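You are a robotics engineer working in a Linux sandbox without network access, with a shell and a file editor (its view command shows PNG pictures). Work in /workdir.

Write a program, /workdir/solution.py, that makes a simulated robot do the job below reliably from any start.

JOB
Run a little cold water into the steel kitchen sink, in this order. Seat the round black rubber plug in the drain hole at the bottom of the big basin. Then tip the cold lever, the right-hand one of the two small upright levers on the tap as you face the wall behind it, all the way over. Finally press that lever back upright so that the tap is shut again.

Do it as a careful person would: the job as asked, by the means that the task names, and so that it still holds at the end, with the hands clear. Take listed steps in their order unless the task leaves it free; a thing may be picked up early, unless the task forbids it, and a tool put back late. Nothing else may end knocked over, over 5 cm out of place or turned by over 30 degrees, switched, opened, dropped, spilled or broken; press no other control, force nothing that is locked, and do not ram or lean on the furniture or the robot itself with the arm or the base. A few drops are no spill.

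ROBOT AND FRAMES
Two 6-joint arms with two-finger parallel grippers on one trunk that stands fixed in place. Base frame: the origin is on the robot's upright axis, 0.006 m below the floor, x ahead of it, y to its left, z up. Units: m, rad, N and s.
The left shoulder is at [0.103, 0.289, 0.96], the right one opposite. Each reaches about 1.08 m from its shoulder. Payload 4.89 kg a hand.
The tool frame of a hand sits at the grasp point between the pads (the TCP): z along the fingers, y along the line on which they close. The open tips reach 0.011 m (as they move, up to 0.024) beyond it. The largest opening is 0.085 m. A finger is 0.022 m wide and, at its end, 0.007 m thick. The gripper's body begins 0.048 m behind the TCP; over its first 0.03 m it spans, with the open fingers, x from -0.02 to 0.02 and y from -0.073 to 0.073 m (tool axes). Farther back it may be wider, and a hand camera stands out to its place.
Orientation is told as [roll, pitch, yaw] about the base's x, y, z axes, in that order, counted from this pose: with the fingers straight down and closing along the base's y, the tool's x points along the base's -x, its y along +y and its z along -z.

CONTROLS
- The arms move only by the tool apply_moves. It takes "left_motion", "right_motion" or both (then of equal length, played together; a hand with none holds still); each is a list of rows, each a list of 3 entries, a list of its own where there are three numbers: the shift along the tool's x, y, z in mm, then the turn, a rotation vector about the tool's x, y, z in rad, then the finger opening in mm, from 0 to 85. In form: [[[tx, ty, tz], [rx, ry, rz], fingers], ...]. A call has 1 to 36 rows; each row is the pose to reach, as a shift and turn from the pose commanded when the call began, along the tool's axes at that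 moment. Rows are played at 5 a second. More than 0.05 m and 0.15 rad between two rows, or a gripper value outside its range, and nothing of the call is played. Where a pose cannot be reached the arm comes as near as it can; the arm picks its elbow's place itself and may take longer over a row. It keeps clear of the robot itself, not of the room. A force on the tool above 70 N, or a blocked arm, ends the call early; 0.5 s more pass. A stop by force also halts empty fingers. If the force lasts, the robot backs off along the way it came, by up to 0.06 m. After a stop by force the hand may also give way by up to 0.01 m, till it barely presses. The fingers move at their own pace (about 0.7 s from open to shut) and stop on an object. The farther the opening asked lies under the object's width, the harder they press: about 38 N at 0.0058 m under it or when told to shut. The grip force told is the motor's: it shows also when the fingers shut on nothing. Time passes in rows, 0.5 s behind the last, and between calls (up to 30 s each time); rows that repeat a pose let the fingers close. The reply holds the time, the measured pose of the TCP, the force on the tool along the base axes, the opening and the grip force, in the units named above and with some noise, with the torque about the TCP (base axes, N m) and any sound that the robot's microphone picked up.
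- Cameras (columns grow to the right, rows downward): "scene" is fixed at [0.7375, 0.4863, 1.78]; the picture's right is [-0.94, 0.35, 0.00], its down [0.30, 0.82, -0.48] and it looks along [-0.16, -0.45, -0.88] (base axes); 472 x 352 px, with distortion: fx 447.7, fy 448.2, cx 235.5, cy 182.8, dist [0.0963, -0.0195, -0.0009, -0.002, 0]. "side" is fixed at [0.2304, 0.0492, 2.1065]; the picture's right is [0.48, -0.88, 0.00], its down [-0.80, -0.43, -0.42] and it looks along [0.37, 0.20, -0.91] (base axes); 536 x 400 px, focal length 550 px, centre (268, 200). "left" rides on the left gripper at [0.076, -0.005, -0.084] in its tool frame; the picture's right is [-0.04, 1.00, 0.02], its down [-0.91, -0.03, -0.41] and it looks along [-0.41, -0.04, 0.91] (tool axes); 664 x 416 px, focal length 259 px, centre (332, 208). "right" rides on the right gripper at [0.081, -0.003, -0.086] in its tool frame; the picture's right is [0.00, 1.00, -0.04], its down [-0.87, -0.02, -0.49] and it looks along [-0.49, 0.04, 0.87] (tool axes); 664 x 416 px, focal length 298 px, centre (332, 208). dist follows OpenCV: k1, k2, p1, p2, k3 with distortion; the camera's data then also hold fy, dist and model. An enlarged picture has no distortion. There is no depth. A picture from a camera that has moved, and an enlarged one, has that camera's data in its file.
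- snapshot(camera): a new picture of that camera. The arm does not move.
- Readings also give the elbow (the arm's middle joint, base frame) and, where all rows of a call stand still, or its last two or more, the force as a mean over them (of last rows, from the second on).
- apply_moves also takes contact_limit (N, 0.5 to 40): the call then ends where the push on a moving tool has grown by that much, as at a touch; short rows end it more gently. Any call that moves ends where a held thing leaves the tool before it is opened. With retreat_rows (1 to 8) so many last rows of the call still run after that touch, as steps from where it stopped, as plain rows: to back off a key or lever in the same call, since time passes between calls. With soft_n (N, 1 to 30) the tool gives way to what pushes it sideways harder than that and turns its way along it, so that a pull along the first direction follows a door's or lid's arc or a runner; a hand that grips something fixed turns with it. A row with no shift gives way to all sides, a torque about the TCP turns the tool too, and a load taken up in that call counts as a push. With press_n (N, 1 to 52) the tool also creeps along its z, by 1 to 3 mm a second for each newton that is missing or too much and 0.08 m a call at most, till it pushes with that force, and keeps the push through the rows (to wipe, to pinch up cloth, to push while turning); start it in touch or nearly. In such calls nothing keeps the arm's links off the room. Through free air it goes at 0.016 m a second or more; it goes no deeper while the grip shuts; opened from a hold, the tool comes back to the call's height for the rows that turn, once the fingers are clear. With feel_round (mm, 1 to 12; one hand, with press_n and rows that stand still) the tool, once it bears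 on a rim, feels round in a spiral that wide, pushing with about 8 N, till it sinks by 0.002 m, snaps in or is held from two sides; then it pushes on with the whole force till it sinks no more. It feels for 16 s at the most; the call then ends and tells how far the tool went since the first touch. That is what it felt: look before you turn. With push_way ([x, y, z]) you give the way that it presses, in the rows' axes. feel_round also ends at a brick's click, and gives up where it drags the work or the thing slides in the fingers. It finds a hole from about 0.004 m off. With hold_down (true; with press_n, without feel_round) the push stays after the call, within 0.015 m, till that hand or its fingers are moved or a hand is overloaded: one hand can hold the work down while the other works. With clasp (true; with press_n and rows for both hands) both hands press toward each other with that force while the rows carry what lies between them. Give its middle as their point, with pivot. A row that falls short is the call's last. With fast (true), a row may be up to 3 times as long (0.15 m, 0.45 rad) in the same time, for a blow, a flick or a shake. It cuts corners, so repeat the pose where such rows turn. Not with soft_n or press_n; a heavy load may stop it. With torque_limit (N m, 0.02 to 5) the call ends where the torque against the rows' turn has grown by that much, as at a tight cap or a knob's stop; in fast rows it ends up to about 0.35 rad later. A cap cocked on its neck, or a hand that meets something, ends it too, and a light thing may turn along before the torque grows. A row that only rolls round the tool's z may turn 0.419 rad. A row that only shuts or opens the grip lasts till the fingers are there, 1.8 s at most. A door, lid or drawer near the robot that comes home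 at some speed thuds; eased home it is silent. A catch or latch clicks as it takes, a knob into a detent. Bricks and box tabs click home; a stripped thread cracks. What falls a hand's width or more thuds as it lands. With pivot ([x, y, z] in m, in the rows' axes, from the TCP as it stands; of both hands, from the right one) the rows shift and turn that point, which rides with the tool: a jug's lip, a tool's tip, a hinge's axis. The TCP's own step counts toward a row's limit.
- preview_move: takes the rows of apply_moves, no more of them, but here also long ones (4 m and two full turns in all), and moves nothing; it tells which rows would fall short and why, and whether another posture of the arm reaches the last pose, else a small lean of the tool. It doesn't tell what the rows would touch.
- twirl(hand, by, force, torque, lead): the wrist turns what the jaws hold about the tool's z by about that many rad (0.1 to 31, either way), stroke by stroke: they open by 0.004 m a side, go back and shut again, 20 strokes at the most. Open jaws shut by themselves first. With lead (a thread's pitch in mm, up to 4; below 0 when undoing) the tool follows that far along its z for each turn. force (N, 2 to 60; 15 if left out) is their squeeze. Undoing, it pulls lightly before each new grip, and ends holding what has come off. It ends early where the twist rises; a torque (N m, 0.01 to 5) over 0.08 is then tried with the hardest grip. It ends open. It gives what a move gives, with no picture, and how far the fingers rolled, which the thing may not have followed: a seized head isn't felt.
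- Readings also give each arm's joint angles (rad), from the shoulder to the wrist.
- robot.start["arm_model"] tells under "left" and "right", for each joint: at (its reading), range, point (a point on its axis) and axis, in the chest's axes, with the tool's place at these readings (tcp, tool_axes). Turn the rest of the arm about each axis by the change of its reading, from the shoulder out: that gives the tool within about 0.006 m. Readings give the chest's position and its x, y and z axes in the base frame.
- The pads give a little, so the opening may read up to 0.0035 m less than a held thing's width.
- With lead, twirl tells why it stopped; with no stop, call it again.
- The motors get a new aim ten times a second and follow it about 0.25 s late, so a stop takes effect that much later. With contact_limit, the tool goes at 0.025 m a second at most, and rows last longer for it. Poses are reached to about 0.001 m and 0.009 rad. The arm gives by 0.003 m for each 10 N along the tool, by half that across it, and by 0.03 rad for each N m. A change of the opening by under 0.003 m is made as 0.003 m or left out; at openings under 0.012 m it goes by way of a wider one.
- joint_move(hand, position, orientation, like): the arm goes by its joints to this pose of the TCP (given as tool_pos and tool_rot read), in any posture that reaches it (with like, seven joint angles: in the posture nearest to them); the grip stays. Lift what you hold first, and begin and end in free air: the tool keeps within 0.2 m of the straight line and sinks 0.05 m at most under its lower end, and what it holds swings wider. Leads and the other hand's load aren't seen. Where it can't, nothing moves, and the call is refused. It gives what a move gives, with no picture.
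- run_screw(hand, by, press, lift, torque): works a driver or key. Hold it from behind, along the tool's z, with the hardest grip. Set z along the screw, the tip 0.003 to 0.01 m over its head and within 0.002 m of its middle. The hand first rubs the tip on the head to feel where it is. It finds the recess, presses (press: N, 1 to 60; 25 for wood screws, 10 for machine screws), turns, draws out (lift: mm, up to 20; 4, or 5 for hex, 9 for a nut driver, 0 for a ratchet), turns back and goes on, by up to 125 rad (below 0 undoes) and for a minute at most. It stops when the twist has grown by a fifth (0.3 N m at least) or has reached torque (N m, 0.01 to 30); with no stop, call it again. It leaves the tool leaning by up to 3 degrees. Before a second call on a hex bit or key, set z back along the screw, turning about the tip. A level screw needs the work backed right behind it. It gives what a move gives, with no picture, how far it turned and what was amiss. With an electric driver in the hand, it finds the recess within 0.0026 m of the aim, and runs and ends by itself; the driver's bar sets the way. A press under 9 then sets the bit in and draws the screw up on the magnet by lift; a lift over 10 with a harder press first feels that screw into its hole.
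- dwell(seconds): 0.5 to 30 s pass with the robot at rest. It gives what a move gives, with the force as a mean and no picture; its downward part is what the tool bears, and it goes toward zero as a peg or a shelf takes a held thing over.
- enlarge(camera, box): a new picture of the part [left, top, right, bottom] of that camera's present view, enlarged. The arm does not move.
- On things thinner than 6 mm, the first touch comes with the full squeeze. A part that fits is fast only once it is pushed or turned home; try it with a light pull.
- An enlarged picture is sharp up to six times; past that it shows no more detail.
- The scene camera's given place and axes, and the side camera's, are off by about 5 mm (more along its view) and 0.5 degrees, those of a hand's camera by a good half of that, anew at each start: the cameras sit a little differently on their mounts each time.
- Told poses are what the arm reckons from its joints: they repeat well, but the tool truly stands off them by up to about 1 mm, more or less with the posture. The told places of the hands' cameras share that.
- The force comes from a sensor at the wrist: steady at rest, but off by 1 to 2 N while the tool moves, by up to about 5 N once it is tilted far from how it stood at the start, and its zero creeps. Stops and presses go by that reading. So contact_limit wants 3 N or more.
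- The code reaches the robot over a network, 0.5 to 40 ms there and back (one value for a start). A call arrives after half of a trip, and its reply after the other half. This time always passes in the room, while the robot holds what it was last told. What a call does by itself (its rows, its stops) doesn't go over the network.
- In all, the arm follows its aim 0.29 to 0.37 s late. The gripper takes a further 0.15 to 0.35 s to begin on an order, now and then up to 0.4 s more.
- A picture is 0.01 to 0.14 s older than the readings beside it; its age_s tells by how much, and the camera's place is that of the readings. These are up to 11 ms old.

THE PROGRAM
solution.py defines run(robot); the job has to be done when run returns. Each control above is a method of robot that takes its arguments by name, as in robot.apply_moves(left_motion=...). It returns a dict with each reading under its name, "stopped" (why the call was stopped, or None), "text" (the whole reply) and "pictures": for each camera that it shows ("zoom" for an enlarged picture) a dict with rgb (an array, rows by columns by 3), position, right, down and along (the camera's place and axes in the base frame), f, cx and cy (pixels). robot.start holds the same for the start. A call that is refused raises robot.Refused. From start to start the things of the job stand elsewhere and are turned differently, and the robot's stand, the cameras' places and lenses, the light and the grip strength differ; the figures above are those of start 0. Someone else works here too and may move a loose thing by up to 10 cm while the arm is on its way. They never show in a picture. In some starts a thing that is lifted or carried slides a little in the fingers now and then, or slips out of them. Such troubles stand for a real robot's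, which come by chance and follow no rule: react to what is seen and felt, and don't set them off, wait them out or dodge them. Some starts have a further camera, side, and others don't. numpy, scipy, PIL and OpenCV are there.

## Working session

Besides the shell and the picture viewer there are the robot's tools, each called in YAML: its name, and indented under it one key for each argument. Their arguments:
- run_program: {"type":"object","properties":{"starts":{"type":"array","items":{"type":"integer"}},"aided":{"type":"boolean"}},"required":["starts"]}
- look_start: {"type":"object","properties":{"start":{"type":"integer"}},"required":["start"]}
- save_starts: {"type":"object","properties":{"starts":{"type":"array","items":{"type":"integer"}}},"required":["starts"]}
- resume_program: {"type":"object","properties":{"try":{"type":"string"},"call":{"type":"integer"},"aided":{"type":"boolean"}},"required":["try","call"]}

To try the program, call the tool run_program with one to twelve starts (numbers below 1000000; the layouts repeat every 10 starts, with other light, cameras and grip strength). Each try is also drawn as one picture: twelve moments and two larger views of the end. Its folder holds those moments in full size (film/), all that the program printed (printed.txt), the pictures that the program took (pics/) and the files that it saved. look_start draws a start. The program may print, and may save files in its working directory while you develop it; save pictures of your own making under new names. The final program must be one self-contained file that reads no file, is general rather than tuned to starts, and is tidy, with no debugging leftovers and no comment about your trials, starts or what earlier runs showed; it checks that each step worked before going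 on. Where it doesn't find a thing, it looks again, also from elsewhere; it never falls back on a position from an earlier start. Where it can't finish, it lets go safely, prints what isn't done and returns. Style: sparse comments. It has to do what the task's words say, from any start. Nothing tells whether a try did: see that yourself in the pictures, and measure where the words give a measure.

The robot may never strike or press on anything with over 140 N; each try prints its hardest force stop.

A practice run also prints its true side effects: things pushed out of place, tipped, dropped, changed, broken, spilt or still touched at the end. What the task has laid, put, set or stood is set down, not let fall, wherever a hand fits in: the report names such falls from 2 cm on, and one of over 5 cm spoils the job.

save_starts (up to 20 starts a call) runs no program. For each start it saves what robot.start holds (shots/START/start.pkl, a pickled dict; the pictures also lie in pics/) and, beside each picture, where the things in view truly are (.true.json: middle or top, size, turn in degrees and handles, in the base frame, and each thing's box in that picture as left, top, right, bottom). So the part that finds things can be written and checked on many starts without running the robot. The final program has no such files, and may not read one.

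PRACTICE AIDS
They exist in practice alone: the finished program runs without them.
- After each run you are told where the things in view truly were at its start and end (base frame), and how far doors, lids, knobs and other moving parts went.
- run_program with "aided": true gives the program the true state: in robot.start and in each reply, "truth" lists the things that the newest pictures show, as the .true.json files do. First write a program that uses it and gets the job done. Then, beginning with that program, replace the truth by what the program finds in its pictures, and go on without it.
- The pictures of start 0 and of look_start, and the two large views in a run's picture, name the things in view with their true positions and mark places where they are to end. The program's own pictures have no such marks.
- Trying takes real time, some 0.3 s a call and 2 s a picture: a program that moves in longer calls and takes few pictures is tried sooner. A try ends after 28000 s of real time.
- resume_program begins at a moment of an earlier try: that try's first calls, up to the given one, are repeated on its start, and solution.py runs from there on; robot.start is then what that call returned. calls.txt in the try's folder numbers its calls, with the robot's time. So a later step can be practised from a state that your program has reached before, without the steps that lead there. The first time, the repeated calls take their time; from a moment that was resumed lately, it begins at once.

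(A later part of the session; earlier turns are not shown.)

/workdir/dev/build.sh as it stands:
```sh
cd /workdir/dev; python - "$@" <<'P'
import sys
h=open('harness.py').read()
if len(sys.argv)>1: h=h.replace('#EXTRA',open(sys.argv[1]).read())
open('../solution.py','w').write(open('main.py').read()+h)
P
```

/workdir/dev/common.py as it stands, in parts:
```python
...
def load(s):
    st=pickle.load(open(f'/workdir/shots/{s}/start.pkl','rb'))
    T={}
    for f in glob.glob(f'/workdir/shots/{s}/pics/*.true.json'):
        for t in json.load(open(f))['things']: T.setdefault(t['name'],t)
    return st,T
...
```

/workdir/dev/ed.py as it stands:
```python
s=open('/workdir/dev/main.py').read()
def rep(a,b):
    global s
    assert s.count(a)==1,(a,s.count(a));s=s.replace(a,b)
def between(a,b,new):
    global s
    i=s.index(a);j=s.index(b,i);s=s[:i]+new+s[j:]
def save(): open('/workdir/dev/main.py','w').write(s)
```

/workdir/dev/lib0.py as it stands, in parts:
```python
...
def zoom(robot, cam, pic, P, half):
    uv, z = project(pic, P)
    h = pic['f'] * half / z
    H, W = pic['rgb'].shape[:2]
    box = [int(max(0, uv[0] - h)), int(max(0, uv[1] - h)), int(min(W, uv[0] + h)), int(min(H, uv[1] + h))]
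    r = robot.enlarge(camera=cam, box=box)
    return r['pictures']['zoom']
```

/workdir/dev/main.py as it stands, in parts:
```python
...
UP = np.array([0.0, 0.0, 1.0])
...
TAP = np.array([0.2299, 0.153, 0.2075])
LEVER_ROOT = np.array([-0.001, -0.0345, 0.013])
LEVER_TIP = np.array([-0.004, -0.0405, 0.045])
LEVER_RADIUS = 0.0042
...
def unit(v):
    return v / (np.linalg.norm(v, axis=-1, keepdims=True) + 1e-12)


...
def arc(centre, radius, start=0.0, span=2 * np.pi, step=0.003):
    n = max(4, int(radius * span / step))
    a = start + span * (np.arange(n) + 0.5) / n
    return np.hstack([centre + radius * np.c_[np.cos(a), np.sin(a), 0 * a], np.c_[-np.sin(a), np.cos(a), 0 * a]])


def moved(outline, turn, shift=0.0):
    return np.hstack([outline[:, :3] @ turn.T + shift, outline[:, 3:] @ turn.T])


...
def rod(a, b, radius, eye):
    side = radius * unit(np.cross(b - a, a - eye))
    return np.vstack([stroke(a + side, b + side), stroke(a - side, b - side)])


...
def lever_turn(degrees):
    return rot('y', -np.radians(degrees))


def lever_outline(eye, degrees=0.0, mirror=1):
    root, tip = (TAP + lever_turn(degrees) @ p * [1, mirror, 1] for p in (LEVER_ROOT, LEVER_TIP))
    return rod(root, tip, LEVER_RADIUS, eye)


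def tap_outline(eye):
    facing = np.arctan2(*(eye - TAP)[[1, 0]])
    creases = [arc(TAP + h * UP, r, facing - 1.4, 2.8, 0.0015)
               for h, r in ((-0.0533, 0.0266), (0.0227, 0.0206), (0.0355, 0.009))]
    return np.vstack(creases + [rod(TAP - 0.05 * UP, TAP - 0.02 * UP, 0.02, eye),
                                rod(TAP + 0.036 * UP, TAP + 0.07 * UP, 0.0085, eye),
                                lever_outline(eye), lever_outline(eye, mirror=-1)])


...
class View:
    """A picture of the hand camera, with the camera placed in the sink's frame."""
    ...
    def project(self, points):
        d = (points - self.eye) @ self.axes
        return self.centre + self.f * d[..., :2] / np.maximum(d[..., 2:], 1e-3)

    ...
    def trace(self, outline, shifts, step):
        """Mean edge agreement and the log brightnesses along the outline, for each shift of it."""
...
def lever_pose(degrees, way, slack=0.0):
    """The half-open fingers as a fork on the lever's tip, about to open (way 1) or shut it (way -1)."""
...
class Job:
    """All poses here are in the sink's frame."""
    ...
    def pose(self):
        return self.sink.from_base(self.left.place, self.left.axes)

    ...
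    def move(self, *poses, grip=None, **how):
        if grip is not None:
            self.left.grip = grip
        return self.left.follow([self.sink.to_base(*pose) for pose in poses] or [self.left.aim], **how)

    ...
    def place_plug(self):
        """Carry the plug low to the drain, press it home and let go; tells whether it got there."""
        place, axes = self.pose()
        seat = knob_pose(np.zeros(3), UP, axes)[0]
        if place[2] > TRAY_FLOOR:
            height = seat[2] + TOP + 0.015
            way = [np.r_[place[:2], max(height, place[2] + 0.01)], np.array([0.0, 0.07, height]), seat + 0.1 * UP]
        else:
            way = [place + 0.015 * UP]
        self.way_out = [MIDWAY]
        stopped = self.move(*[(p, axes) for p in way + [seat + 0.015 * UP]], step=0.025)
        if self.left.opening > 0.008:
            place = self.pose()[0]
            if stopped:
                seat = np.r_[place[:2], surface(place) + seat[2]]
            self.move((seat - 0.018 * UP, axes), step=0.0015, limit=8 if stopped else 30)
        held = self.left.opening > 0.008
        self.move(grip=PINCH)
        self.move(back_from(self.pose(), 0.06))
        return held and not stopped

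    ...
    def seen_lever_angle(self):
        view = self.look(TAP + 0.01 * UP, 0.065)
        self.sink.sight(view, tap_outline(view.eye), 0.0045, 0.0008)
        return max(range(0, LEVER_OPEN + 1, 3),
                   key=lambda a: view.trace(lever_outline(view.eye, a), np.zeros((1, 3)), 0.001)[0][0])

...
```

```bash
cd /workdir/dev && python - <<'E'
from ed import *
rep('''            self.move((seat - 0.018 * UP, axes), step=0.0015, limit=8 if stopped else 30)
''','''            if self.move((seat - 0.018 * UP, axes), step=0.0015, limit=8 if stopped else 30):
                self.move((np.r_[seat[:2], self.pose()[0][2]], axes))
''')
rep('press it home and let go','press it home, centre it and let go')
save()
E
python -c "import main" && cp main.py ../solution.py
```

```text
(no output)
```

run_program:
  starts: [410,411,412,413,414,415,416,417,418,419]

```text
start 410: the program ran to its end; ended at 76 s after 52 calls; force stops 0; side effects: none; picture: runs/029_start410/film.png
truly, at the start (base frame, m): sink plug middle [0.582, 0.343, 0.901], turned 160.0 degrees; kitchen plug hole top [0.677, 0.099, 0.754], turned -85.0 degrees; cold tap lever middle [0.895, 0.239, 0.964], turned to 0.0 degrees (shut 0.0, open 75.0); kitchen tap spout middle [0.856, 0.225, 1.134], turned to 0.0 degrees (shut -35.0, open 20.0); hot tap lever middle [0.889, 0.304, 0.964], turned to 0.0 degrees (shut 0.0, open 75.0); back plate knob middle [0.385, 0.599, 0.866], turned to 0.0 degrees (shut 0.0, open 210.0)
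truly, at the end (base frame, m): sink plug middle [0.677, 0.099, 0.766], turned 160.0 degrees; kitchen plug hole top [0.677, 0.099, 0.754], turned -85.0 degrees; cold tap lever middle [0.895, 0.239, 0.964], turned to -0.0 degrees (shut 0.0, open 75.0); kitchen tap spout middle [0.856, 0.225, 1.134], turned to 0.0 degrees (shut -35.0, open 20.0); hot tap lever middle [0.889, 0.304, 0.964], turned to 0.0 degrees (shut 0.0, open 75.0); microwave door middle [0.716, -0.373, 1.307], turned to 0.0 degrees (shut 0.0, open 96.0); sponge middle [0.95, 0.066, 0.931]; dish brush middle [0.935, -0.044, 1.035], turned -86.0 degrees; dish cloth middle [0.967, 0.269, 0.917], its own corners [[0.888, 0.347, 0.91], [0.918, 0.175, 0.907], [1.026, 0.186, 0.925], [1.008, 0.365, 0.926]], 55% lying open
truly, parts that move: cold tap lever turns from 0 (shut) to 75 (open) degrees: 0 at the start, 0 to 75 on the way, -0 at the end; kitchen tap spout turns from -35 (shut) to 20 (open) degrees: 0 at the start, 0 to 0 on the way, 0 at the end; hot tap lever turns from 0 (shut) to 75 (open) degrees: 0 at the start, 0 to 0 on the way, 0 at the end; back plate knob turns from 0 (shut) to 210 (open) degrees: 0 at the start, 0 to 0 on the way, 0 at the end; microwave door turns from 0 (shut) to 96 (open) degrees: 0 at the start, 0 to 0 on the way, 0 at the end; sink cupboard door turns from 0 (shut) to 105 (open) degrees: 0 at the start, 0 to 0 on the way, 0 at the end; front plate knob turns from 0 (shut) to 210 (open) degrees: 0 at the start, 0 to 0 on the way, 0 at the end

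start 411: the program ran to its end; ended at 76 s after 52 calls; force stops 0; side effects: none; picture: runs/029_start411/film.png
truly, at the start (base frame, m): sink plug middle [0.544, 0.231, 0.889], turned -80.0 degrees; kitchen plug hole top [0.581, -0.039, 0.742], turned -97.0 degrees; cold tap lever middle [0.823, 0.053, 0.952], turned to 0.0 degrees (shut 0.0, open 75.0); kitchen tap spout middle [0.782, 0.048, 1.122], turned to 0.0 degrees (shut -35.0, open 20.0); hot tap lever middle [0.83, 0.118, 0.952], turned to 0.0 degrees (shut 0.0, open 75.0)
truly, at the end (base frame, m): sink plug middle [0.581, -0.04, 0.754], turned -80.0 degrees; kitchen plug hole top [0.581, -0.039, 0.742], turned -97.0 degrees; cold tap lever middle [0.823, 0.053, 0.952], turned to -0.0 degrees (shut 0.0, open 75.0); kitchen tap spout middle [0.782, 0.048, 1.122], turned to 0.0 degrees (shut -35.0, open 20.0); hot tap lever middle [0.83, 0.118, 0.952], turned to 0.0 degrees (shut 0.0, open 75.0); sponge middle [0.842, -0.127, 0.919]; dish cloth middle [0.9, 0.068, 0.905], its own corners [[0.838, 0.16, 0.898], [0.832, -0.014, 0.895], [0.941, -0.025, 0.913], [0.959, 0.154, 0.914]], 55% lying open; dish brush middle [0.845, -0.241, 1.023], turned -65.0 degrees
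truly, parts that move: cold tap lever turns from 0 (shut) to 75 (open) degrees: 0 at the start, 0 to 75 on the way, -0 at the end; kitchen tap spout turns from -35 (shut) to 20 (open) degrees: 0 at the start, 0 to 0 on the way, 0 at the end; hot tap lever turns from 0 (shut) to 75 (open) degrees: 0 at the start, 0 to 0 on the way, 0 at the end; sink cupboard door turns from 0 (shut) to 105 (open) degrees: 0 at the start, 0 to 0 on the way, 0 at the end

start 412: the program ran to its end; ended at 76 s after 52 calls; force stops 0; side effects: none; picture: runs/029_start412/film.png
truly, at the start (base frame, m): sink plug middle [0.619, 0.095, 0.892], turned -164.0 degrees; kitchen plug hole top [0.665, -0.166, 0.744], turned -96.0 degrees; cold tap lever middle [0.906, -0.069, 0.955], turned to 0.0 degrees (shut 0.0, open 75.0); back plate knob middle [0.471, 0.378, 0.857], turned to 0.0 degrees (shut 0.0, open 210.0); kitchen tap spout middle [0.865, -0.076, 1.124], turned to 0.0 degrees (shut -35.0, open 20.0); front plate knob middle [0.479, 0.457, 0.858], turned to 0.0 degrees (shut 0.0, open 210.0); dish brush middle [0.93, -0.364, 1.026], turned -71.0 degrees
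truly, at the end (base frame, m): sink plug middle [0.664, -0.165, 0.757], turned -164.0 degrees; kitchen plug hole top [0.665, -0.166, 0.744], turned -96.0 degrees; cold tap lever middle [0.906, -0.069, 0.955], turned to -0.0 degrees (shut 0.0, open 75.0); kitchen tap spout middle [0.865, -0.076, 1.124], turned to 0.0 degrees (shut -35.0, open 20.0); hot tap lever middle [0.912, -0.005, 0.955], turned to 0.0 degrees (shut 0.0, open 75.0); sponge middle [0.928, -0.25, 0.922]; dish cloth middle [0.982, -0.053, 0.908], its own corners [[0.919, 0.038, 0.9], [0.916, -0.137, 0.898], [1.025, -0.146, 0.915], [1.04, 0.034, 0.916]], 55% lying open; dish brush middle [0.93, -0.364, 1.026], turned -71.0 degrees
truly, parts that move: cold tap lever turns from 0 (shut) to 75 (open) degrees: 0 at the start, 0 to 75 on the way, -0 at the end; back plate knob turns from 0 (shut) to 210 (open) degrees: 0 at the start, 0 to 0 on the way, 0 at the end; kitchen tap spout turns from -35 (shut) to 20 (open) degrees: 0 at the start, 0 to 0 on the way, 0 at the end; front plate knob turns from 0 (shut) to 210 (open) degrees: 0 at the start, 0 to 0 on the way, 0 at the end; hot tap lever turns from 0 (shut) to 75 (open) degrees: 0 at the start, 0 to 0 on the way, 0 at the end; sink cupboard door turns from 0 (shut) to 105 (open) degrees: 0 at the start, 0 to 0 on the way, 0 at the end

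start 413: the program ran to its end; ended at 76 s after 52 calls; force stops 0; side effects: none; picture: runs/029_start413/film.png
truly, at the start (base frame, m): sink plug middle [0.715, 0.129, 0.898], turned -94.0 degrees; kitchen plug hole top [0.632, -0.125, 0.751], turned -94.0 degrees; cold tap lever middle [0.869, -0.022, 0.961], turned to 0.0 degrees (shut 0.0, open 75.0); dish brush middle [0.826, -0.28, 1.032], turned -81.0 degrees; kitchen tap spout middle [0.829, -0.029, 1.131], turned to 0.0 degrees (shut -35.0, open 20.0); back plate knob middle [0.422, 0.414, 0.863], turned to 0.0 degrees (shut 0.0, open 210.0); sponge middle [0.897, -0.201, 0.928]; hot tap lever middle [0.874, 0.043, 0.961], turned to 0.0 degrees (shut 0.0, open 75.0); microwave door middle [0.597, -0.597, 1.304], turned to 0.0 degrees (shut 0.0, open 96.0)
truly, at the end (base frame, m): sink plug middle [0.632, -0.127, 0.763], turned -94.0 degrees; kitchen plug hole top [0.632, -0.125, 0.751], turned -94.0 degrees; cold tap lever middle [0.869, -0.022, 0.961], turned to -0.0 degrees (shut 0.0, open 75.0); kitchen tap spout middle [0.829, -0.029, 1.131], turned to 0.0 degrees (shut -35.0, open 20.0); hot tap lever middle [0.874, 0.043, 0.961], turned to 0.0 degrees (shut 0.0, open 75.0); microwave door middle [0.597, -0.597, 1.304], turned to 0.0 degrees (shut 0.0, open 96.0); dish brush middle [0.826, -0.28, 1.032], turned -81.0 degrees; sponge middle [0.897, -0.201, 0.928]; dish cloth middle [0.946, -0.003, 0.915], its own corners [[0.88, 0.086, 0.907], [0.882, -0.089, 0.905], [0.991, -0.095, 0.922], [1.001, 0.085, 0.923]], 55% lying open
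truly, parts that move: cold tap lever turns from 0 (shut) to 75 (open) degrees: 0 at the start, 0 to 75 on the way, -0 at the end; kitchen tap spout turns from -35 (shut) to 20 (open) degrees: 0 at the start, 0 to 0 on the way, 0 at the end; back plate knob turns from 0 (shut) to 210 (open) degrees: 0 at the start, 0 to 0 on the way, 0 at the end; hot tap lever turns from 0 (shut) to 75 (open) degrees: 0 at the start, 0 to 0 on the way, 0 at the end; microwave door turns from 0 (shut) to 96 (open) degrees: 0 at the start, 0 to 0 on the way, 0 at the end; sink cupboard door turns from 0 (shut) to 105 (open) degrees: 0 at the start, 0 to 0 on the way, 0 at the end

start 414: the program ran to its end; ended at 74 s after 52 calls; force stops 0; side effects: none; picture: runs/029_start414/film.png
truly, at the start (base frame, m): sink plug middle [0.691, 0.248, 0.906], turned 54.0 degrees; kitchen plug hole top [0.608, -0.007, 0.759], turned -94.0 degrees; cold tap lever middle [0.845, 0.096, 0.969], turned to 0.0 degrees (shut 0.0, open 75.0); kitchen tap spout middle [0.805, 0.089, 1.139], turned to 0.0 degrees (shut -35.0, open 20.0); dish brush middle [0.809, -0.184, 1.041], turned -133.0 degrees; hot tap lever middle [0.85, 0.161, 0.969], turned to 0.0 degrees (shut 0.0, open 75.0); microwave door middle [0.571, -0.479, 1.312], turned to 0.0 degrees (shut 0.0, open 96.0); back plate knob middle [0.399, 0.533, 0.871], turned to 0.0 degrees (shut 0.0, open 210.0)
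truly, at the end (base frame, m): sink plug middle [0.608, -0.007, 0.772], turned 54.0 degrees; kitchen plug hole top [0.608, -0.007, 0.759], turned -94.0 degrees; cold tap lever middle [0.845, 0.096, 0.969], turned to -0.0 degrees (shut 0.0, open 75.0); kitchen tap spout middle [0.805, 0.089, 1.139], turned to 0.0 degrees (shut -35.0, open 20.0); hot tap lever middle [0.85, 0.161, 0.969], turned to 0.0 degrees (shut 0.0, open 75.0); microwave door middle [0.571, -0.479, 1.312], turned to 0.0 degrees (shut 0.0, open 96.0); dish brush middle [0.809, -0.184, 1.041], turned -133.0 degrees; sponge middle [0.872, -0.083, 0.936]; dish cloth middle [0.922, 0.115, 0.923], its own corners [[0.856, 0.204, 0.915], [0.858, 0.03, 0.913], [0.967, 0.023, 0.93], [0.977, 0.203, 0.931]], 55% lying open
truly, parts that move: cold tap lever turns from 0 (shut) to 75 (open) degrees: 0 at the start, 0 to 75 on the way, -0 at the end; kitchen tap spout turns from -35 (shut) to 20 (open) degrees: 0 at the start, 0 to 0 on the way, 0 at the end; hot tap lever turns from 0 (shut) to 75 (open) degrees: 0 at the start, 0 to 0 on the way, 0 at the end; microwave door turns from 0 (shut) to 96 (open) degrees: 0 at the start, 0 to 0 on the way, 0 at the end; back plate knob turns from 0 (shut) to 210 (open) degrees: 0 at the start, 0 to 0 on the way, 0 at the end; sink cupboard door turns from 0 (shut) to 105 (open) degrees: 0 at the start, 0 to 0 on the way, 0 at the end

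start 415: the program ran to its end; ended at 73 s after 52 calls; force stops 0; side effects: none; picture: runs/029_start415/film.png
truly, at the start (base frame, m): sink plug middle [0.704, 0.167, 0.904], turned 94.0 degrees; kitchen plug hole top [0.614, -0.088, 0.756], turned -90.0 degrees; cold tap lever middle [0.844, 0.03, 0.966], turned to 0.0 degrees (shut 0.0, open 75.0); kitchen tap spout middle [0.804, 0.02, 1.136], turned to 0.0 degrees (shut -35.0, open 20.0); microwave door middle [0.609, -0.562, 1.309], turned to 0.0 degrees (shut 0.0, open 96.0); back plate knob middle [0.371, 0.436, 0.869], turned to 0.0 degrees (shut 0.0, open 210.0)
truly, at the end (base frame, m): sink plug middle [0.616, -0.09, 0.769], turned 94.0 degrees; kitchen plug hole top [0.614, -0.088, 0.756], turned -90.0 degrees; cold tap lever middle [0.844, 0.03, 0.966], turned to -0.0 degrees (shut 0.0, open 75.0); kitchen tap spout middle [0.804, 0.02, 1.136], turned to 0.0 degrees (shut -35.0, open 20.0); hot tap lever middle [0.845, 0.095, 0.966], turned to 0.0 degrees (shut 0.0, open 75.0); microwave door middle [0.609, -0.562, 1.309], turned to 0.0 degrees (shut 0.0, open 96.0); sponge middle [0.883, -0.147, 0.934]; dish cloth middle [0.919, 0.054, 0.92], its own corners [[0.847, 0.138, 0.912], [0.861, -0.036, 0.91], [0.97, -0.035, 0.927], [0.969, 0.145, 0.928]], 55% lying open; dish brush middle [0.86, -0.261, 1.038], turned -93.0 degrees
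truly, parts that move: cold tap lever turns from 0 (shut) to 75 (open) degrees: 0 at the start, 0 to 75 on the way, -0 at the end; kitchen tap spout turns from -35 (shut) to 20 (open) degrees: 0 at the start, 0 to 0 on the way, 0 at the end; microwave door turns from 0 (shut) to 96 (open) degrees: 0 at the start, 0 to 0 on the way, 0 at the end; back plate knob turns from 0 (shut) to 210 (open) degrees: 0 at the start, 0 to 0 on the way, 0 at the end; hot tap lever turns from 0 (shut) to 75 (open) degrees: 0 at the start, 0 to 0 on the way, 0 at the end; sink cupboard door turns from 0 (shut) to 105 (open) degrees: 0 at the start, 0 to 0 on the way, 0 at the end

start 416: the program ran to its end; ended at 94 s after 66 calls; force stops 0; side effects: none; picture: runs/029_start416/film.png
truly, at the start (base frame, m): sink plug middle [0.712, 0.183, 0.906], turned 167.0 degrees; kitchen plug hole top [0.695, -0.082, 0.758], turned -83.0 degrees; cold tap lever middle [0.909, 0.065, 0.968], turned to 0.0 degrees (shut 0.0, open 75.0); kitchen tap spout middle [0.87, 0.05, 1.138], turned to 0.0 degrees (shut -35.0, open 20.0); back plate knob middle [0.389, 0.409, 0.871], turned to 0.0 degrees (shut 0.0, open 210.0); hot tap lever middle [0.901, 0.129, 0.968], turned to 0.0 degrees (shut 0.0, open 75.0); front plate knob middle [0.379, 0.487, 0.872], turned to 0.0 degrees (shut 0.0, open 210.0)
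truly, at the end (base frame, m): sink plug middle [0.695, -0.082, 0.771], turned 167.0 degrees; kitchen plug hole top [0.695, -0.082, 0.758], turned -83.0 degrees; cold tap lever middle [0.909, 0.065, 0.968], turned to -0.0 degrees (shut 0.0, open 75.0); kitchen tap spout middle [0.87, 0.05, 1.138], turned to 0.0 degrees (shut -35.0, open 20.0); hot tap lever middle [0.901, 0.129, 0.968], turned to 0.0 degrees (shut 0.0, open 75.0); sponge middle [0.97, -0.107, 0.936]; dish cloth middle [0.98, 0.097, 0.922], its own corners [[0.899, 0.172, 0.914], [0.934, 0.001, 0.912], [1.042, 0.015, 0.929], [1.018, 0.194, 0.93]], 55% lying open; dish brush middle [1.03, -0.183, 1.04], turned -95.0 degrees
truly, parts that move: cold tap lever turns from 0 (shut) to 75 (open) degrees: 0 at the start, 0 to 75 on the way, -0 at the end; kitchen tap spout turns from -35 (shut) to 20 (open) degrees: 0 at the start, 0 to 0 on the way, 0 at the end; back plate knob turns from 0 (shut) to 210 (open) degrees: 0 at the start, 0 to 0 on the way, 0 at the end; hot tap lever turns from 0 (shut) to 75 (open) degrees: 0 at the start, 0 to 0 on the way, 0 at the end; front plate knob turns from 0 (shut) to 210 (open) degrees: 0 at the start, 0 to 0 on the way, 0 at the end; sink cupboard door turns from 0 (shut) to 105 (open) degrees: 0 at the start, 0 to 0 on the way, 0 at the end
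Not done: shut the tap (the cold lever would not go to its stop).

start 417: the program ran to its end; ended at 76 s after 52 calls; force stops 0; side effects: none; picture: runs/029_start417/film.png
truly, at the start (base frame, m): sink plug middle [0.917, 0.54, 0.901], turned -83.0 degrees; kitchen plug hole top [0.857, 0.28, 0.754], turned -92.0 degrees; cold tap lever middle [1.091, 0.391, 0.964], turned to 0.0 degrees (shut 0.0, open 75.0); microwave door middle [0.837, -0.193, 1.307], turned to 0.0 degrees (shut 0.0, open 96.0)
truly, at the end (base frame, m): sink plug middle [0.858, 0.281, 0.766], turned -83.0 degrees; kitchen plug hole top [0.857, 0.28, 0.754], turned -92.0 degrees; cold tap lever middle [1.091, 0.391, 0.964], turned to -0.0 degrees (shut 0.0, open 75.0); kitchen tap spout middle [1.051, 0.383, 1.134], turned to 0.0 degrees (shut -35.0, open 20.0); hot tap lever middle [1.094, 0.456, 0.964], turned to 0.0 degrees (shut 0.0, open 75.0); sponge middle [1.124, 0.212, 0.931]; dish cloth middle [1.167, 0.412, 0.917], its own corners [[1.098, 0.499, 0.91], [1.106, 0.325, 0.907], [1.215, 0.322, 0.925], [1.22, 0.502, 0.926]], 55% lying open; dish brush middle [1.1, 0.107, 1.035], turned -86.0 degrees; microwave door middle [0.837, -0.193, 1.307], turned to 0.0 degrees (shut 0.0, open 96.0)
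truly, parts that move: cold tap lever turns from 0 (shut) to 75 (open) degrees: 0 at the start, 0 to 75 on the way, -0 at the end; microwave door turns from 0 (shut) to 96 (open) degrees: 0 at the start, 0 to 0 on the way, 0 at the end; kitchen tap spout turns from -35 (shut) to 20 (open) degrees: 0 at the start, 0 to 0 on the way, 0 at the end; hot tap lever turns from 0 (shut) to 75 (open) degrees: 0 at the start, 0 to 0 on the way, 0 at the end; sink cupboard door turns from 0 (shut) to 105 (open) degrees: 0 at the start, 0 to 0 on the way, 0 at the end; back plate knob turns from 0 (shut) to 210 (open) degrees: 0 at the start, 0 to 0 on the way, 0 at the end

start 418: the program ran to its end; ended at 74 s after 51 calls; force stops 0; side effects: none; picture: runs/029_start418/film.png
truly, at the start (base frame, m): sink plug middle [0.785, 0.111, 0.896], turned -73.0 degrees; kitchen plug hole top [0.75, -0.134, 0.748], turned -97.0 degrees; cold tap lever middle [0.992, -0.042, 0.959], turned to 0.0 degrees (shut 0.0, open 75.0); back plate knob middle [0.569, 0.416, 0.861], turned to 0.0 degrees (shut 0.0, open 210.0); front plate knob middle [0.578, 0.494, 0.862], turned to 0.0 degrees (shut 0.0, open 210.0)
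truly, at the end (base frame, m): sink plug middle [0.751, -0.133, 0.761], turned -73.0 degrees; kitchen plug hole top [0.75, -0.134, 0.748], turned -97.0 degrees; cold tap lever middle [0.992, -0.042, 0.959], turned to -0.0 degrees (shut 0.0, open 75.0); kitchen tap spout middle [0.952, -0.047, 1.129], turned to -0.0 degrees (shut -35.0, open 20.0); hot tap lever middle [1.0, 0.022, 0.959], turned to 0.0 degrees (shut 0.0, open 75.0); sponge middle [1.011, -0.223, 0.926]; dish cloth middle [1.07, -0.028, 0.912], its own corners [[1.008, 0.065, 0.905], [1.002, -0.11, 0.902], [1.11, -0.121, 0.919], [1.13, 0.058, 0.92]], 55% lying open; dish brush middle [1.019, -0.329, 1.03], turned -98.0 degrees
truly, parts that move: cold tap lever turns from 0 (shut) to 75 (open) degrees: 0 at the start, 0 to 75 on the way, -0 at the end; back plate knob turns from 0 (shut) to 210 (open) degrees: 0 at the start, 0 to 0 on the way, 0 at the end; front plate knob turns from 0 (shut) to 210 (open) degrees: 0 at the start, 0 to 0 on the way, 0 at the end; kitchen tap spout turns from -35 (shut) to 20 (open) degrees: 0 at the start, 0 to 0 on the way, -0 at the end; hot tap lever turns from 0 (shut) to 75 (open) degrees: 0 at the start, 0 to 0 on the way, 0 at the end; sink cupboard door turns from 0 (shut) to 105 (open) degrees: 0 at the start, 0 to 0 on the way, 0 at the end

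start 419: the program ran to its end; ended at 74 s after 52 calls; force stops 0; side effects: none; picture: runs/029_start419/film.png
truly, at the start (base frame, m): sink plug middle [0.595, 0.127, 0.891], turned -81.0 degrees; kitchen plug hole top [0.661, -0.14, 0.744], turned -93.0 degrees; cold tap lever middle [0.895, -0.03, 0.954], turned to 0.0 degrees (shut 0.0, open 75.0); kitchen tap spout middle [0.855, -0.038, 1.124], turned to 0.0 degrees (shut -35.0, open 20.0); dish brush middle [0.898, -0.319, 1.025], turned -97.0 degrees; back plate knob middle [0.438, 0.394, 0.856], turned to 0.0 degrees (shut 0.0, open 210.0); front plate knob middle [0.442, 0.473, 0.857], turned to 0.0 degrees (shut 0.0, open 210.0); sponge middle [0.927, -0.209, 0.921]
truly, at the end (base frame, m): sink plug middle [0.66, -0.14, 0.756], turned -81.0 degrees; kitchen plug hole top [0.661, -0.14, 0.744], turned -93.0 degrees; cold tap lever middle [0.895, -0.03, 0.954], turned to -0.0 degrees (shut 0.0, open 75.0); kitchen tap spout middle [0.855, -0.038, 1.124], turned to 0.0 degrees (shut -35.0, open 20.0); hot tap lever middle [0.898, 0.035, 0.954], turned to 0.0 degrees (shut 0.0, open 75.0); sponge middle [0.927, -0.209, 0.921]; dish brush middle [0.898, -0.319, 1.025], turned -97.0 degrees; dish cloth middle [0.971, -0.01, 0.907], its own corners [[0.903, 0.078, 0.9], [0.91, -0.097, 0.897], [1.019, -0.1, 0.914], [1.025, 0.08, 0.915]], 55% lying open
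truly, parts that move: cold tap lever turns from 0 (shut) to 75 (open) degrees: 0 at the start, 0 to 75 on the way, -0 at the end; kitchen tap spout turns from -35 (shut) to 20 (open) degrees: 0 at the start, 0 to 0 on the way, 0 at the end; back plate knob turns from 0 (shut) to 210 (open) degrees: 0 at the start, 0 to 0 on the way, 0 at the end; front plate knob turns from 0 (shut) to 210 (open) degrees: 0 at the start, 0 to 0 on the way, 0 at the end; hot tap lever turns from 0 (shut) to 75 (open) degrees: 0 at the start, 0 to 0 on the way, 0 at the end; sink cupboard door turns from 0 (shut) to 105 (open) degrees: 0 at the start, 0 to 0 on the way, 0 at the end
```

```bash
cd /workdir && sed -n 38,70p runs/029_start416/calls.txt | cut -c1-160 | tr '\n' ';'; ls runs/029_start416/pics/*zoom.png | tr '\n' ' '; python - <<'E'
import cv2,numpy as np,glob
F=sorted(glob.glob('runs/029_start416/pics/*zoom.png'));F=[F[4]]+F[-5:]
ims=[]
for l in F:
    im=cv2.imread(l).copy()
    cv2.putText(im,l[-12:],(3,14),0,.5,(0,255,255));ims.append(im)
cv2.imwrite('dev/s.png',np.vstack([np.hstack(ims[:2]),np.hstack(ims[2:4])]))
E
sh dev/build.sh
```

```text
38 42.3 s enlarge;39 47.5 s apply_moves;40 48.8 s apply_moves;41 48.8 s enlarge;42 49.8 s apply_moves;43 52.1 s apply_moves;44 53.6 s apply_moves;45 53.6 s enlarge;46 54.6 s apply_moves;47 56.8 s apply_moves;48 60.4 s apply_moves;49 63.9 s apply_moves;50 68.1 s apply_moves;51 71.4 s apply_moves;52 72.5 s apply_moves;53 73.9 s apply_moves;54 73.9 s enlarge;55 74.9 s apply_moves;56 77.5 s apply_moves;57 78.9 s apply_moves;58 78.9 s enlarge;59 80.0 s apply_moves;60 82.3 s apply_moves;61 83.4 s apply_moves;62 86.1 s apply_moves;63 87.2 s apply_moves;64 88.7 s apply_moves;65 88.7 s enlarge;66 93.7 s apply_moves;runs/029_start416/pics/007_zoom.png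 runs/029_start416/pics/010_zoom.png runs/029_start416/pics/014_zoom.png runs/029_start416/pics/017_zoom.png runs/029_start416/pics/022_zoom.png runs/029_start416/pics/026_zoom.png runs/029_start416/pics/030_zoom.png runs/029_start416/pics/034_zoom.png runs/029_start416/pics/044_zoom.png runs/029_start416/pics/048_zoom.png runs/029_start416/pics/053_zoom.png runs/029_start416/pics/065_zoom.png runs/029_start416/pics/069_zoom.png runs/029_start416/pics/078_zoom.png 
```

View /workdir/dev/s.png

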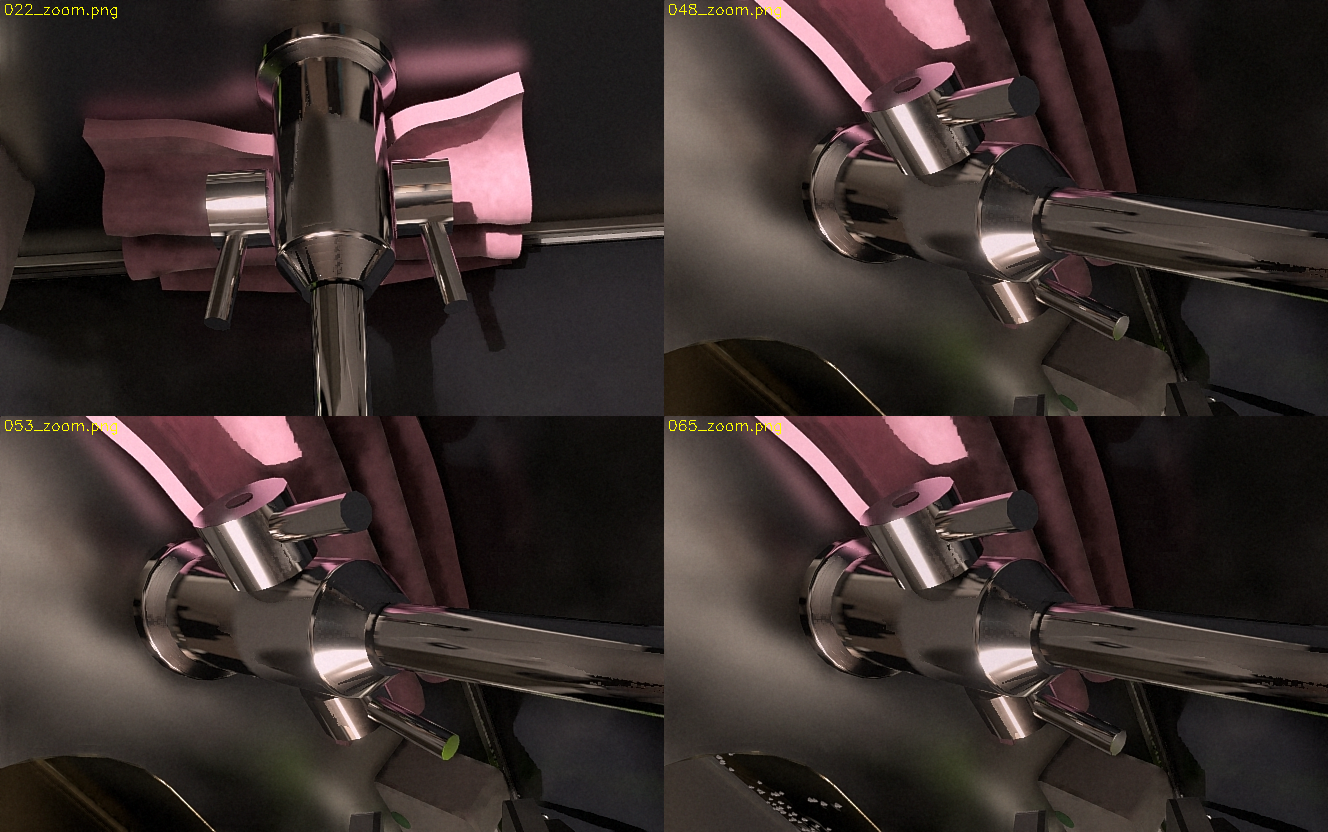

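run_program:
  starts: [416]
  aided: true

```text
start 416: the program ran to its end; ended at 86 s after 59 calls; force stops 0; side effects: none; picture: runs/030_start416/film.png
truly, at the start (base frame, m): sink plug middle [0.712, 0.183, 0.906], turned 167.0 degrees; kitchen plug hole top [0.695, -0.082, 0.758], turned -83.0 degrees; cold tap lever middle [0.909, 0.065, 0.968], turned to 0.0 degrees (shut 0.0, open 75.0); kitchen tap spout middle [0.87, 0.05, 1.138], turned to 0.0 degrees (shut -35.0, open 20.0); back plate knob middle [0.389, 0.409, 0.871], turned to 0.0 degrees (shut 0.0, open 210.0); hot tap lever middle [0.901, 0.129, 0.968], turned to 0.0 degrees (shut 0.0, open 75.0); front plate knob middle [0.379, 0.487, 0.872], turned to 0.0 degrees (shut 0.0, open 210.0)
truly, at the end (base frame, m): sink plug middle [0.696, -0.082, 0.771], turned 167.0 degrees; kitchen plug hole top [0.695, -0.082, 0.758], turned -83.0 degrees; cold tap lever middle [0.909, 0.065, 0.968], turned to 0.0 degrees (shut 0.0, open 75.0); kitchen tap spout middle [0.87, 0.05, 1.138], turned to 0.0 degrees (shut -35.0, open 20.0); hot tap lever middle [0.901, 0.129, 0.968], turned to 0.0 degrees (shut 0.0, open 75.0); sponge middle [0.97, -0.107, 0.936]; dish cloth middle [0.98, 0.097, 0.922], its own corners [[0.899, 0.172, 0.914], [0.934, 0.001, 0.912], [1.042, 0.015, 0.929], [1.018, 0.194, 0.93]], 55% lying open; dish brush middle [1.03, -0.183, 1.04], turned -95.0 degrees
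truly, parts that move: cold tap lever turns from 0 (shut) to 75 (open) degrees: 0 at the start, 0 to 75 on the way, 0 at the end; kitchen tap spout turns from -35 (shut) to 20 (open) degrees: 0 at the start, 0 to 0 on the way, 0 at the end; back plate knob turns from 0 (shut) to 210 (open) degrees: 0 at the start, 0 to 0 on the way, 0 at the end; hot tap lever turns from 0 (shut) to 75 (open) degrees: 0 at the start, 0 to 0 on the way, 0 at the end; front plate knob turns from 0 (shut) to 210 (open) degrees: 0 at the start, 0 to 0 on the way, 0 at the end; sink cupboard door turns from 0 (shut) to 105 (open) degrees: 0 at the start, 0 to 0 on the way, 0 at the end
```

```bash
cd /workdir && grep -E "SIGHT|lever" runs/030_start416/log.txt | cut -c1-230; echo; grep -E "lever" runs/028_start301/log.txt | cut -c1-200
```

```text
SIGHT 0 True [ 6.4 -1.9  3. ] 0.41 holeerr [ 2.2 -1.   2.9] taperr [ 4.8 -3.8  2.4]
SIGHT 0 True [-5.1  0.3 -2.5] 0.67 holeerr [ 2.2 -0.9  1.5] taperr [1.3 0.5 1. ]
SIGHT 1 True [-0.1  0.2 -0.1] 0.74 holeerr [ 1.2 -0.5  1.3] taperr [0.7 0.4 0.8]
SIGHT 2 True [-2.3 -0.9 -0.4] 0.71 holeerr [0.6 1.  1.5] taperr [0.3 1.7 1. ]
SIGHT 3 True [-1.6  0.1 -0.8] 0.73 holeerr [0.4 0.7 3.4] taperr [0.6 0.7 2.9]
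SIGHT 4 True [0.7 1.4 0.6] 0.75 holeerr [-0.   0.9  1.7] taperr [-0.1  1.3  1.2]
SIGHT 5 True [-0.5 -0.6 -1.5] 0.5 holeerr [0.  0.7 0.6] taperr [0.1 0.9 0.1]
  47.9 work_lever l [0.0719 0.1068 0.2714] F [3.0, -3.1, 0.7] 0.0284  
  49.1 work_lever l [0.1725 0.137  0.2914] F [3.0, -3.6, 1.0] 0.0284  
SIGHT 11 True [ 0.4 -0.4  0.8] 0.43 holeerr [0.  0.6 1.1] taperr [0.2 0.7 0.6]
STEP seen_lever_angle 0 0.0
  50.1 work_lever l [0.1868 0.1296 0.2794] F [2.8, -3.2, 0.6] 0.0284  
  52.6 work_lever l [0.2146 0.1168 0.254 ] F [2.9, -3.2, 1.2] 0.0284  
  56.3 push_lever l [0.1736 0.1231 0.2265] F [5.9, -8.0, 5.5] 0.0292  
  59.7 push_lever l [0.1699 0.124  0.2173] F [5.2, -5.5, 3.4] 0.0288 stopped in row 15 (left hand): the force on the tool changed by as much as  
STEP push_lever (np.int64(75), True) 
  64.0 push_lever l [0.2056 0.1181 0.2659] F [-1.1, -1.8, -1.3] 0.0292  
  67.0 push_lever l [0.2155 0.1179 0.2695] F [-1.7, -2.0, -0.5] 0.0292 stopped in row 12 (left hand): the force on the tool changed by as much as  
STEP push_lever (np.int64(0), True) 
  68.0 work_lever l [0.2118 0.1181 0.2653] F [3.6, -3.5, 1.0] 0.0284  
  69.5 work_lever l [0.1729 0.1365 0.2921] F [3.1, -3.6, 1.1] 0.0284  
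SIGHT 12 True [-0.5 -0.4 -0. ] 0.43 holeerr [-0.   0.6  1.1] taperr [0.2 0.7 0.6]
STEP seen_lever_angle 42 -0.0
  70.7 work_lever l [0.1576 0.1353 0.2642] F [3.1, -3.7, 1.0] 0.0284  
  73.3 work_lever l [0.1853 0.1181 0.241 ] F [2.8, -3.5, 1.0] 0.0284  
  75.7 push_lever l [0.2073 0.1177 0.2659] F [2.5, -4.0, 0.9] 0.0284  
  78.2 push_lever l [0.2147 0.1167 0.268 ] F [0.3, -2.7, 0.6] 0.0288 stopped in row 10 (left hand): the force on the tool changed by as much as  
STEP push_lever (np.int64(0), True) 
  79.3 work_lever l [0.2122 0.1183 0.2652] F [4.0, -3.7, 0.9] 0.0284  
  80.8 work_lever l [0.1734 0.137  0.2918] F [3.7, -3.6, 0.9] 0.0284  
SIGHT 13 True [-0.4 -0.3 -0.1] 0.43 holeerr [-0.   0.5  1.1] taperr [0.1 0.7 0.6]
STEP seen_lever_angle 0 0.0

  46.8 work_lever l [0.0723 0.1059 0.2723] F [-0.7, -0.4, -0.1] 0.0284  
  48.0 work_lever l [0.1724 0.1359 0.2915] F [-1.0, -0.3, 0.0] 0.0284  
STEP seen_lever_angle 0 0.0
  49.0 work_lever l [0.1868 0.129  0.2796] F [-1.0, -0.3, 0.3] 0.0284  
  51.5 work_lever l [0.2142 0.117  0.2546] F [-2.3, 0.4, 1.0] 0.0284  
  55.2 push_lever l [0.1744 0.1236 0.2273] F [1.3, -4.2, 5.0] 0.0297  
  58.6 push_lever l [0.1707 0.1242 0.218 ] F [0.4, -1.4, 2.6] 0.0287 stopped in row 15 (left hand): the force on the tool changed by as much as  
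STEP push_lever (np.int64(75), True) 
  62.8 push_lever l [0.2056 0.1178 0.2656] F [-4.9, 1.1, -2.2] 0.029  
  65.7 push_lever l [0.2144 0.1176 0.2688] F [-4.7, 1.0, -1.6] 0.029 stopped in row 12 (left hand): the force on the tool changed by as much as  
STEP push_lever (np.int64(0), True) 
  66.8 work_lever l [0.2121 0.1169 0.2652] F [-0.3, 0.1, 0.5] 0.0284  
  68.2 work_lever l [0.1731 0.1363 0.2914] F [-0.3, 0.1, 0.4] 0.0284  
STEP seen_lever_angle 0 -0.0
```

```bash
cd /workdir/dev && cat > d11.py <<'E'
from d2 import *
np.set_printoptions(suppress=True,precision=2,linewidth=220)
V=[]
for d in sorted(glob.glob('../runs/0*')):
    try: K=pickle.load(open(d+'/keep.pkl','rb'))
    except Exception: continue
    if not isinstance(K,list): continue
    for i,k in enumerate(K):
        if isinstance(k,dict) and k.get('tag')=='seen_lever_angle' and k.get('state') is not None:
            st=K[i+1]['state'] if i+1<len(K) else k['state']
            V.append((d[8:],i,k['pic'],k['axes'],st,k['T'].get('cold tap lever',{}).get('now')))
pickle.dump(V,open('L.pkl','wb'))
R=[]
for n,i,p,ax,st,t in V:
    v=View(p,ax,st);s=np.array([v.trace(lever_outline(v.eye,a),np.zeros((1,3)),.001)[0][0] for a in range(0,76,3)])
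    R.append((s[:3].max()-s[3:].max(),n,i,t,s[:3].max(),s[3:].max(),3*(3+s[3:].argmax())))
print(len(R))
for r in sorted(R)[:14]: print(*[round(float(x),2) if isinstance(x,np.floating) else x for x in r])
print(np.percentile([r[4] for r in R],[0,10,50,100]),set(r[3] for r in R))
n,i,p,ax,st,t=[x for x in V if x[0]=='030_start416'][1];v=View(p,ax,st);im=cv2.resize(p['rgb'][...,::-1],None,fx=2,fy=2)
for a,c in((0,(0,255,0)),(21,(255,255,0)),(42,(0,0,255)),(75,(0,255,255))):
    for q in v.project(lever_outline(v.eye,a)[:,:3]): cv2.circle(im,tuple((2*q+.5).round().astype(int).tolist()),2,c,-1)
cv2.imwrite('s.png',im[300:,400:1100])
E
python d11.py
```

```text
73
-0.03 030_start416 12 -0.0 0.22 0.25 42
0.02 030_start416 13 0.0 0.24 0.22 45
0.03 030_start416 11 0.0 0.27 0.24 12
0.07 020_start82 89 0.0 0.29 0.23 45
0.07 019_start76 11 0.0 0.35 0.28 12
0.08 022_start88 65 0.0 0.42 0.34 15
0.08 020_start36 30 -0.0 0.29 0.21 15
0.09 022_start88 66 -0.0 0.41 0.32 15
0.09 017_start30 29 -0.0 0.38 0.28 15
0.1 020_start36 29 0.0 0.33 0.24 15
0.1 019_start75 15 -0.0 0.34 0.24 12
0.11 019_start70 12 -0.0 0.37 0.26 12
0.11 019_start72 16 0.0 0.36 0.24 15
0.12 020_start82 90 -0.0 0.37 0.25 45
[0.22 0.35 0.45 0.63] {0.0}
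```

View /workdir/dev/s.png

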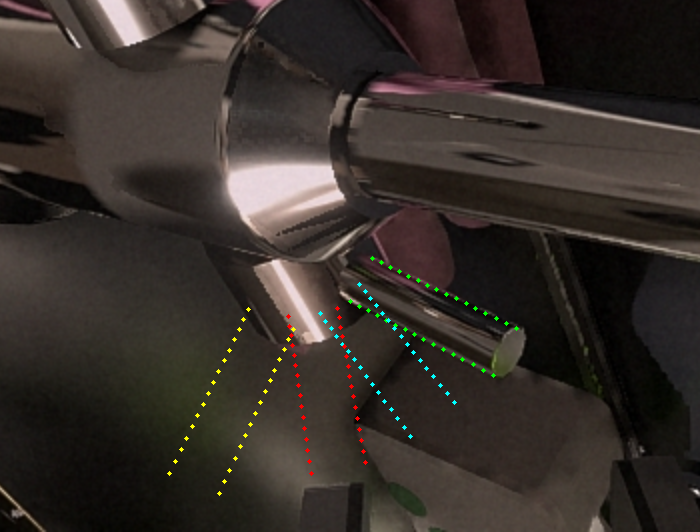

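```bash
cd /workdir/dev && cat > d12.py <<'E'
from d2 import *
np.set_printoptions(suppress=True,precision=2,linewidth=220)
V=pickle.load(open('L.pkl','rb'))
def out(eye,deg,f0,rs,cap):
    root,tip=(TAP+lever_turn(deg)@p for p in(LEVER_ROOT,LEVER_TIP))
    parts=[rod(root+f0*(tip-root),tip,r*LEVER_RADIUS,eye) for r in rs]
    if cap:
        R=Rot.align_vectors([unit(tip-root)],[UP])[0].as_matrix()
        parts.append(moved(arc([0,0,0],LEVER_RADIUS,step=cap),R,tip))
    return np.vstack(parts)
views=[View(p,ax,st) for n,i,p,ax,st,t in V]
for f0,rs,cap,step in[(0,[1],0,.001),(.4,[1],0,.001),(.3,[1,.6,.2],0,.001),(.3,[1,.6,.2],0,.0005),(.3,[1,.6,.2],.001,.0005),(.3,[1,.6,.2],.001,.001),(.4,[1,.6,.2],.0007,.0007),(.3,[1],.001,.0007),(.3,[1],0,.0005)]:
    S=np.array([[v.trace(out(v.eye,a,f0,rs,cap),np.zeros((1,3)),step)[0][0] for a in range(0,76,3)] for v in views])
    up=S[:,:3].max(1)
    print(f0,rs,cap,step,'margin',np.percentile(up-S[:,3:].max(1),[0,10,50]),'far margin',np.percentile(up-S[:,7:].max(1),[0,10,50]),'up',np.percentile(up,[0,10,50]),'far max',S[:,7:].max().round(2),np.bincount(S.argmax(1)))
E
python d12.py
```

```text
0 [1] 0 0.001 margin [-0.03  0.09  0.21] far margin [-0.03  0.12  0.28] up [0.22 0.35 0.45] far max 0.3 [66  6  0  0  0  0  0  0  0  0  0  0  0  0  1]
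0.4 [1] 0 0.001 margin [0.05 0.11 0.27] far margin [0.07 0.17 0.31] up [0.22 0.32 0.45] far max 0.27 [70  3]
0.3 [1, 0.6, 0.2] 0 0.001 margin [0.17 0.22 0.28] far margin [0.18 0.3  0.4 ] up [0.33 0.44 0.49] far max 0.22 [64  9]
0.3 [1, 0.6, 0.2] 0 0.0005 margin [0.18 0.24 0.29] far margin [0.31 0.35 0.46] up [0.41 0.45 0.52] far max 0.16 [72  1]
0.3 [1, 0.6, 0.2] 0.001 0.0005 margin [0.07 0.2  0.3 ] far margin [0.18 0.29 0.4 ] up [0.25 0.36 0.44] far max 0.13 [73]
0.3 [1, 0.6, 0.2] 0.001 0.001 margin [0.11 0.23 0.32] far margin [0.23 0.31 0.41] up [0.3  0.39 0.46] far max 0.15 [73]
0.4 [1, 0.6, 0.2] 0.0007 0.0007 margin [0.02 0.19 0.32] far margin [0.12 0.24 0.37] up [0.19 0.34 0.44] far max 0.16 [73]
0.3 [1] 0.001 0.0007 margin [-0.01  0.16  0.31] far margin [0.06 0.19 0.36] up [0.1  0.3  0.46] far max 0.21 [72  0  0  0  1]
0.3 [1] 0 0.0005 margin [0.09 0.26 0.39] far margin [0.21 0.38 0.51] up [0.32 0.49 0.61] far max 0.17 [73]
```

```bash
cd /workdir/dev && python - <<'E'
from ed import *
rep('''def tap_outline(eye):''','''def lever_stripes(eye, degrees):
    """The cold lever's outline and its lengthwise reflections, clear of the hub."""
    ends = [TAP + lever_turn(degrees) @ p for p in (0.7 * LEVER_ROOT + 0.3 * LEVER_TIP, LEVER_TIP)]
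    return np.vstack([rod(*ends, share * LEVER_RADIUS, eye) for share in (1.0, 0.6, 0.2)])


def tap_outline(eye):''')
between('def lever_outline(','def lever_stripes(','')
rep('''    return np.vstack(creases + [rod(TAP - 0.05 * UP, TAP - 0.02 * UP, 0.02, eye),
                                rod(TAP + 0.036 * UP, TAP + 0.07 * UP, 0.0085, eye),
                                lever_outline(eye), lever_outline(eye, mirror=-1)])
''','''    levers = [rod(TAP + LEVER_ROOT * [1, side, 1], TAP + LEVER_TIP * [1, side, 1], LEVER_RADIUS, eye)
              for side in (1, -1)]
    return np.vstack([*creases, rod(TAP - 0.05 * UP, TAP - 0.02 * UP, 0.02, eye),
                      rod(TAP + 0.036 * UP, TAP + 0.07 * UP, 0.0085, eye), *levers])
''')
rep("view.trace(lever_outline(view.eye, a), np.zeros((1, 3)), 0.001)","view.trace(lever_stripes(view.eye, a), np.zeros((1, 3)), 0.0005)")
save()
E
python -c "import main" && grep -n lever_outline main.py; cat > x_lever.py <<'E'
_stops = [60, 35, 15]
_push = Job.push_lever
def _short(self, angle, way):
    if way > 0 or not _stops: return _push(self, angle, way)
    stop = _stops.pop(0)
    self.move(lever_pose(angle - 5 * way, way, 0.002), *[lever_pose(a, way) for a in np.linspace(angle, stop, 8)], limit=40)
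    return stop, True
Job.push_lever = _short
E
sh build.sh x_lever.py
```

```text
(no output)
```

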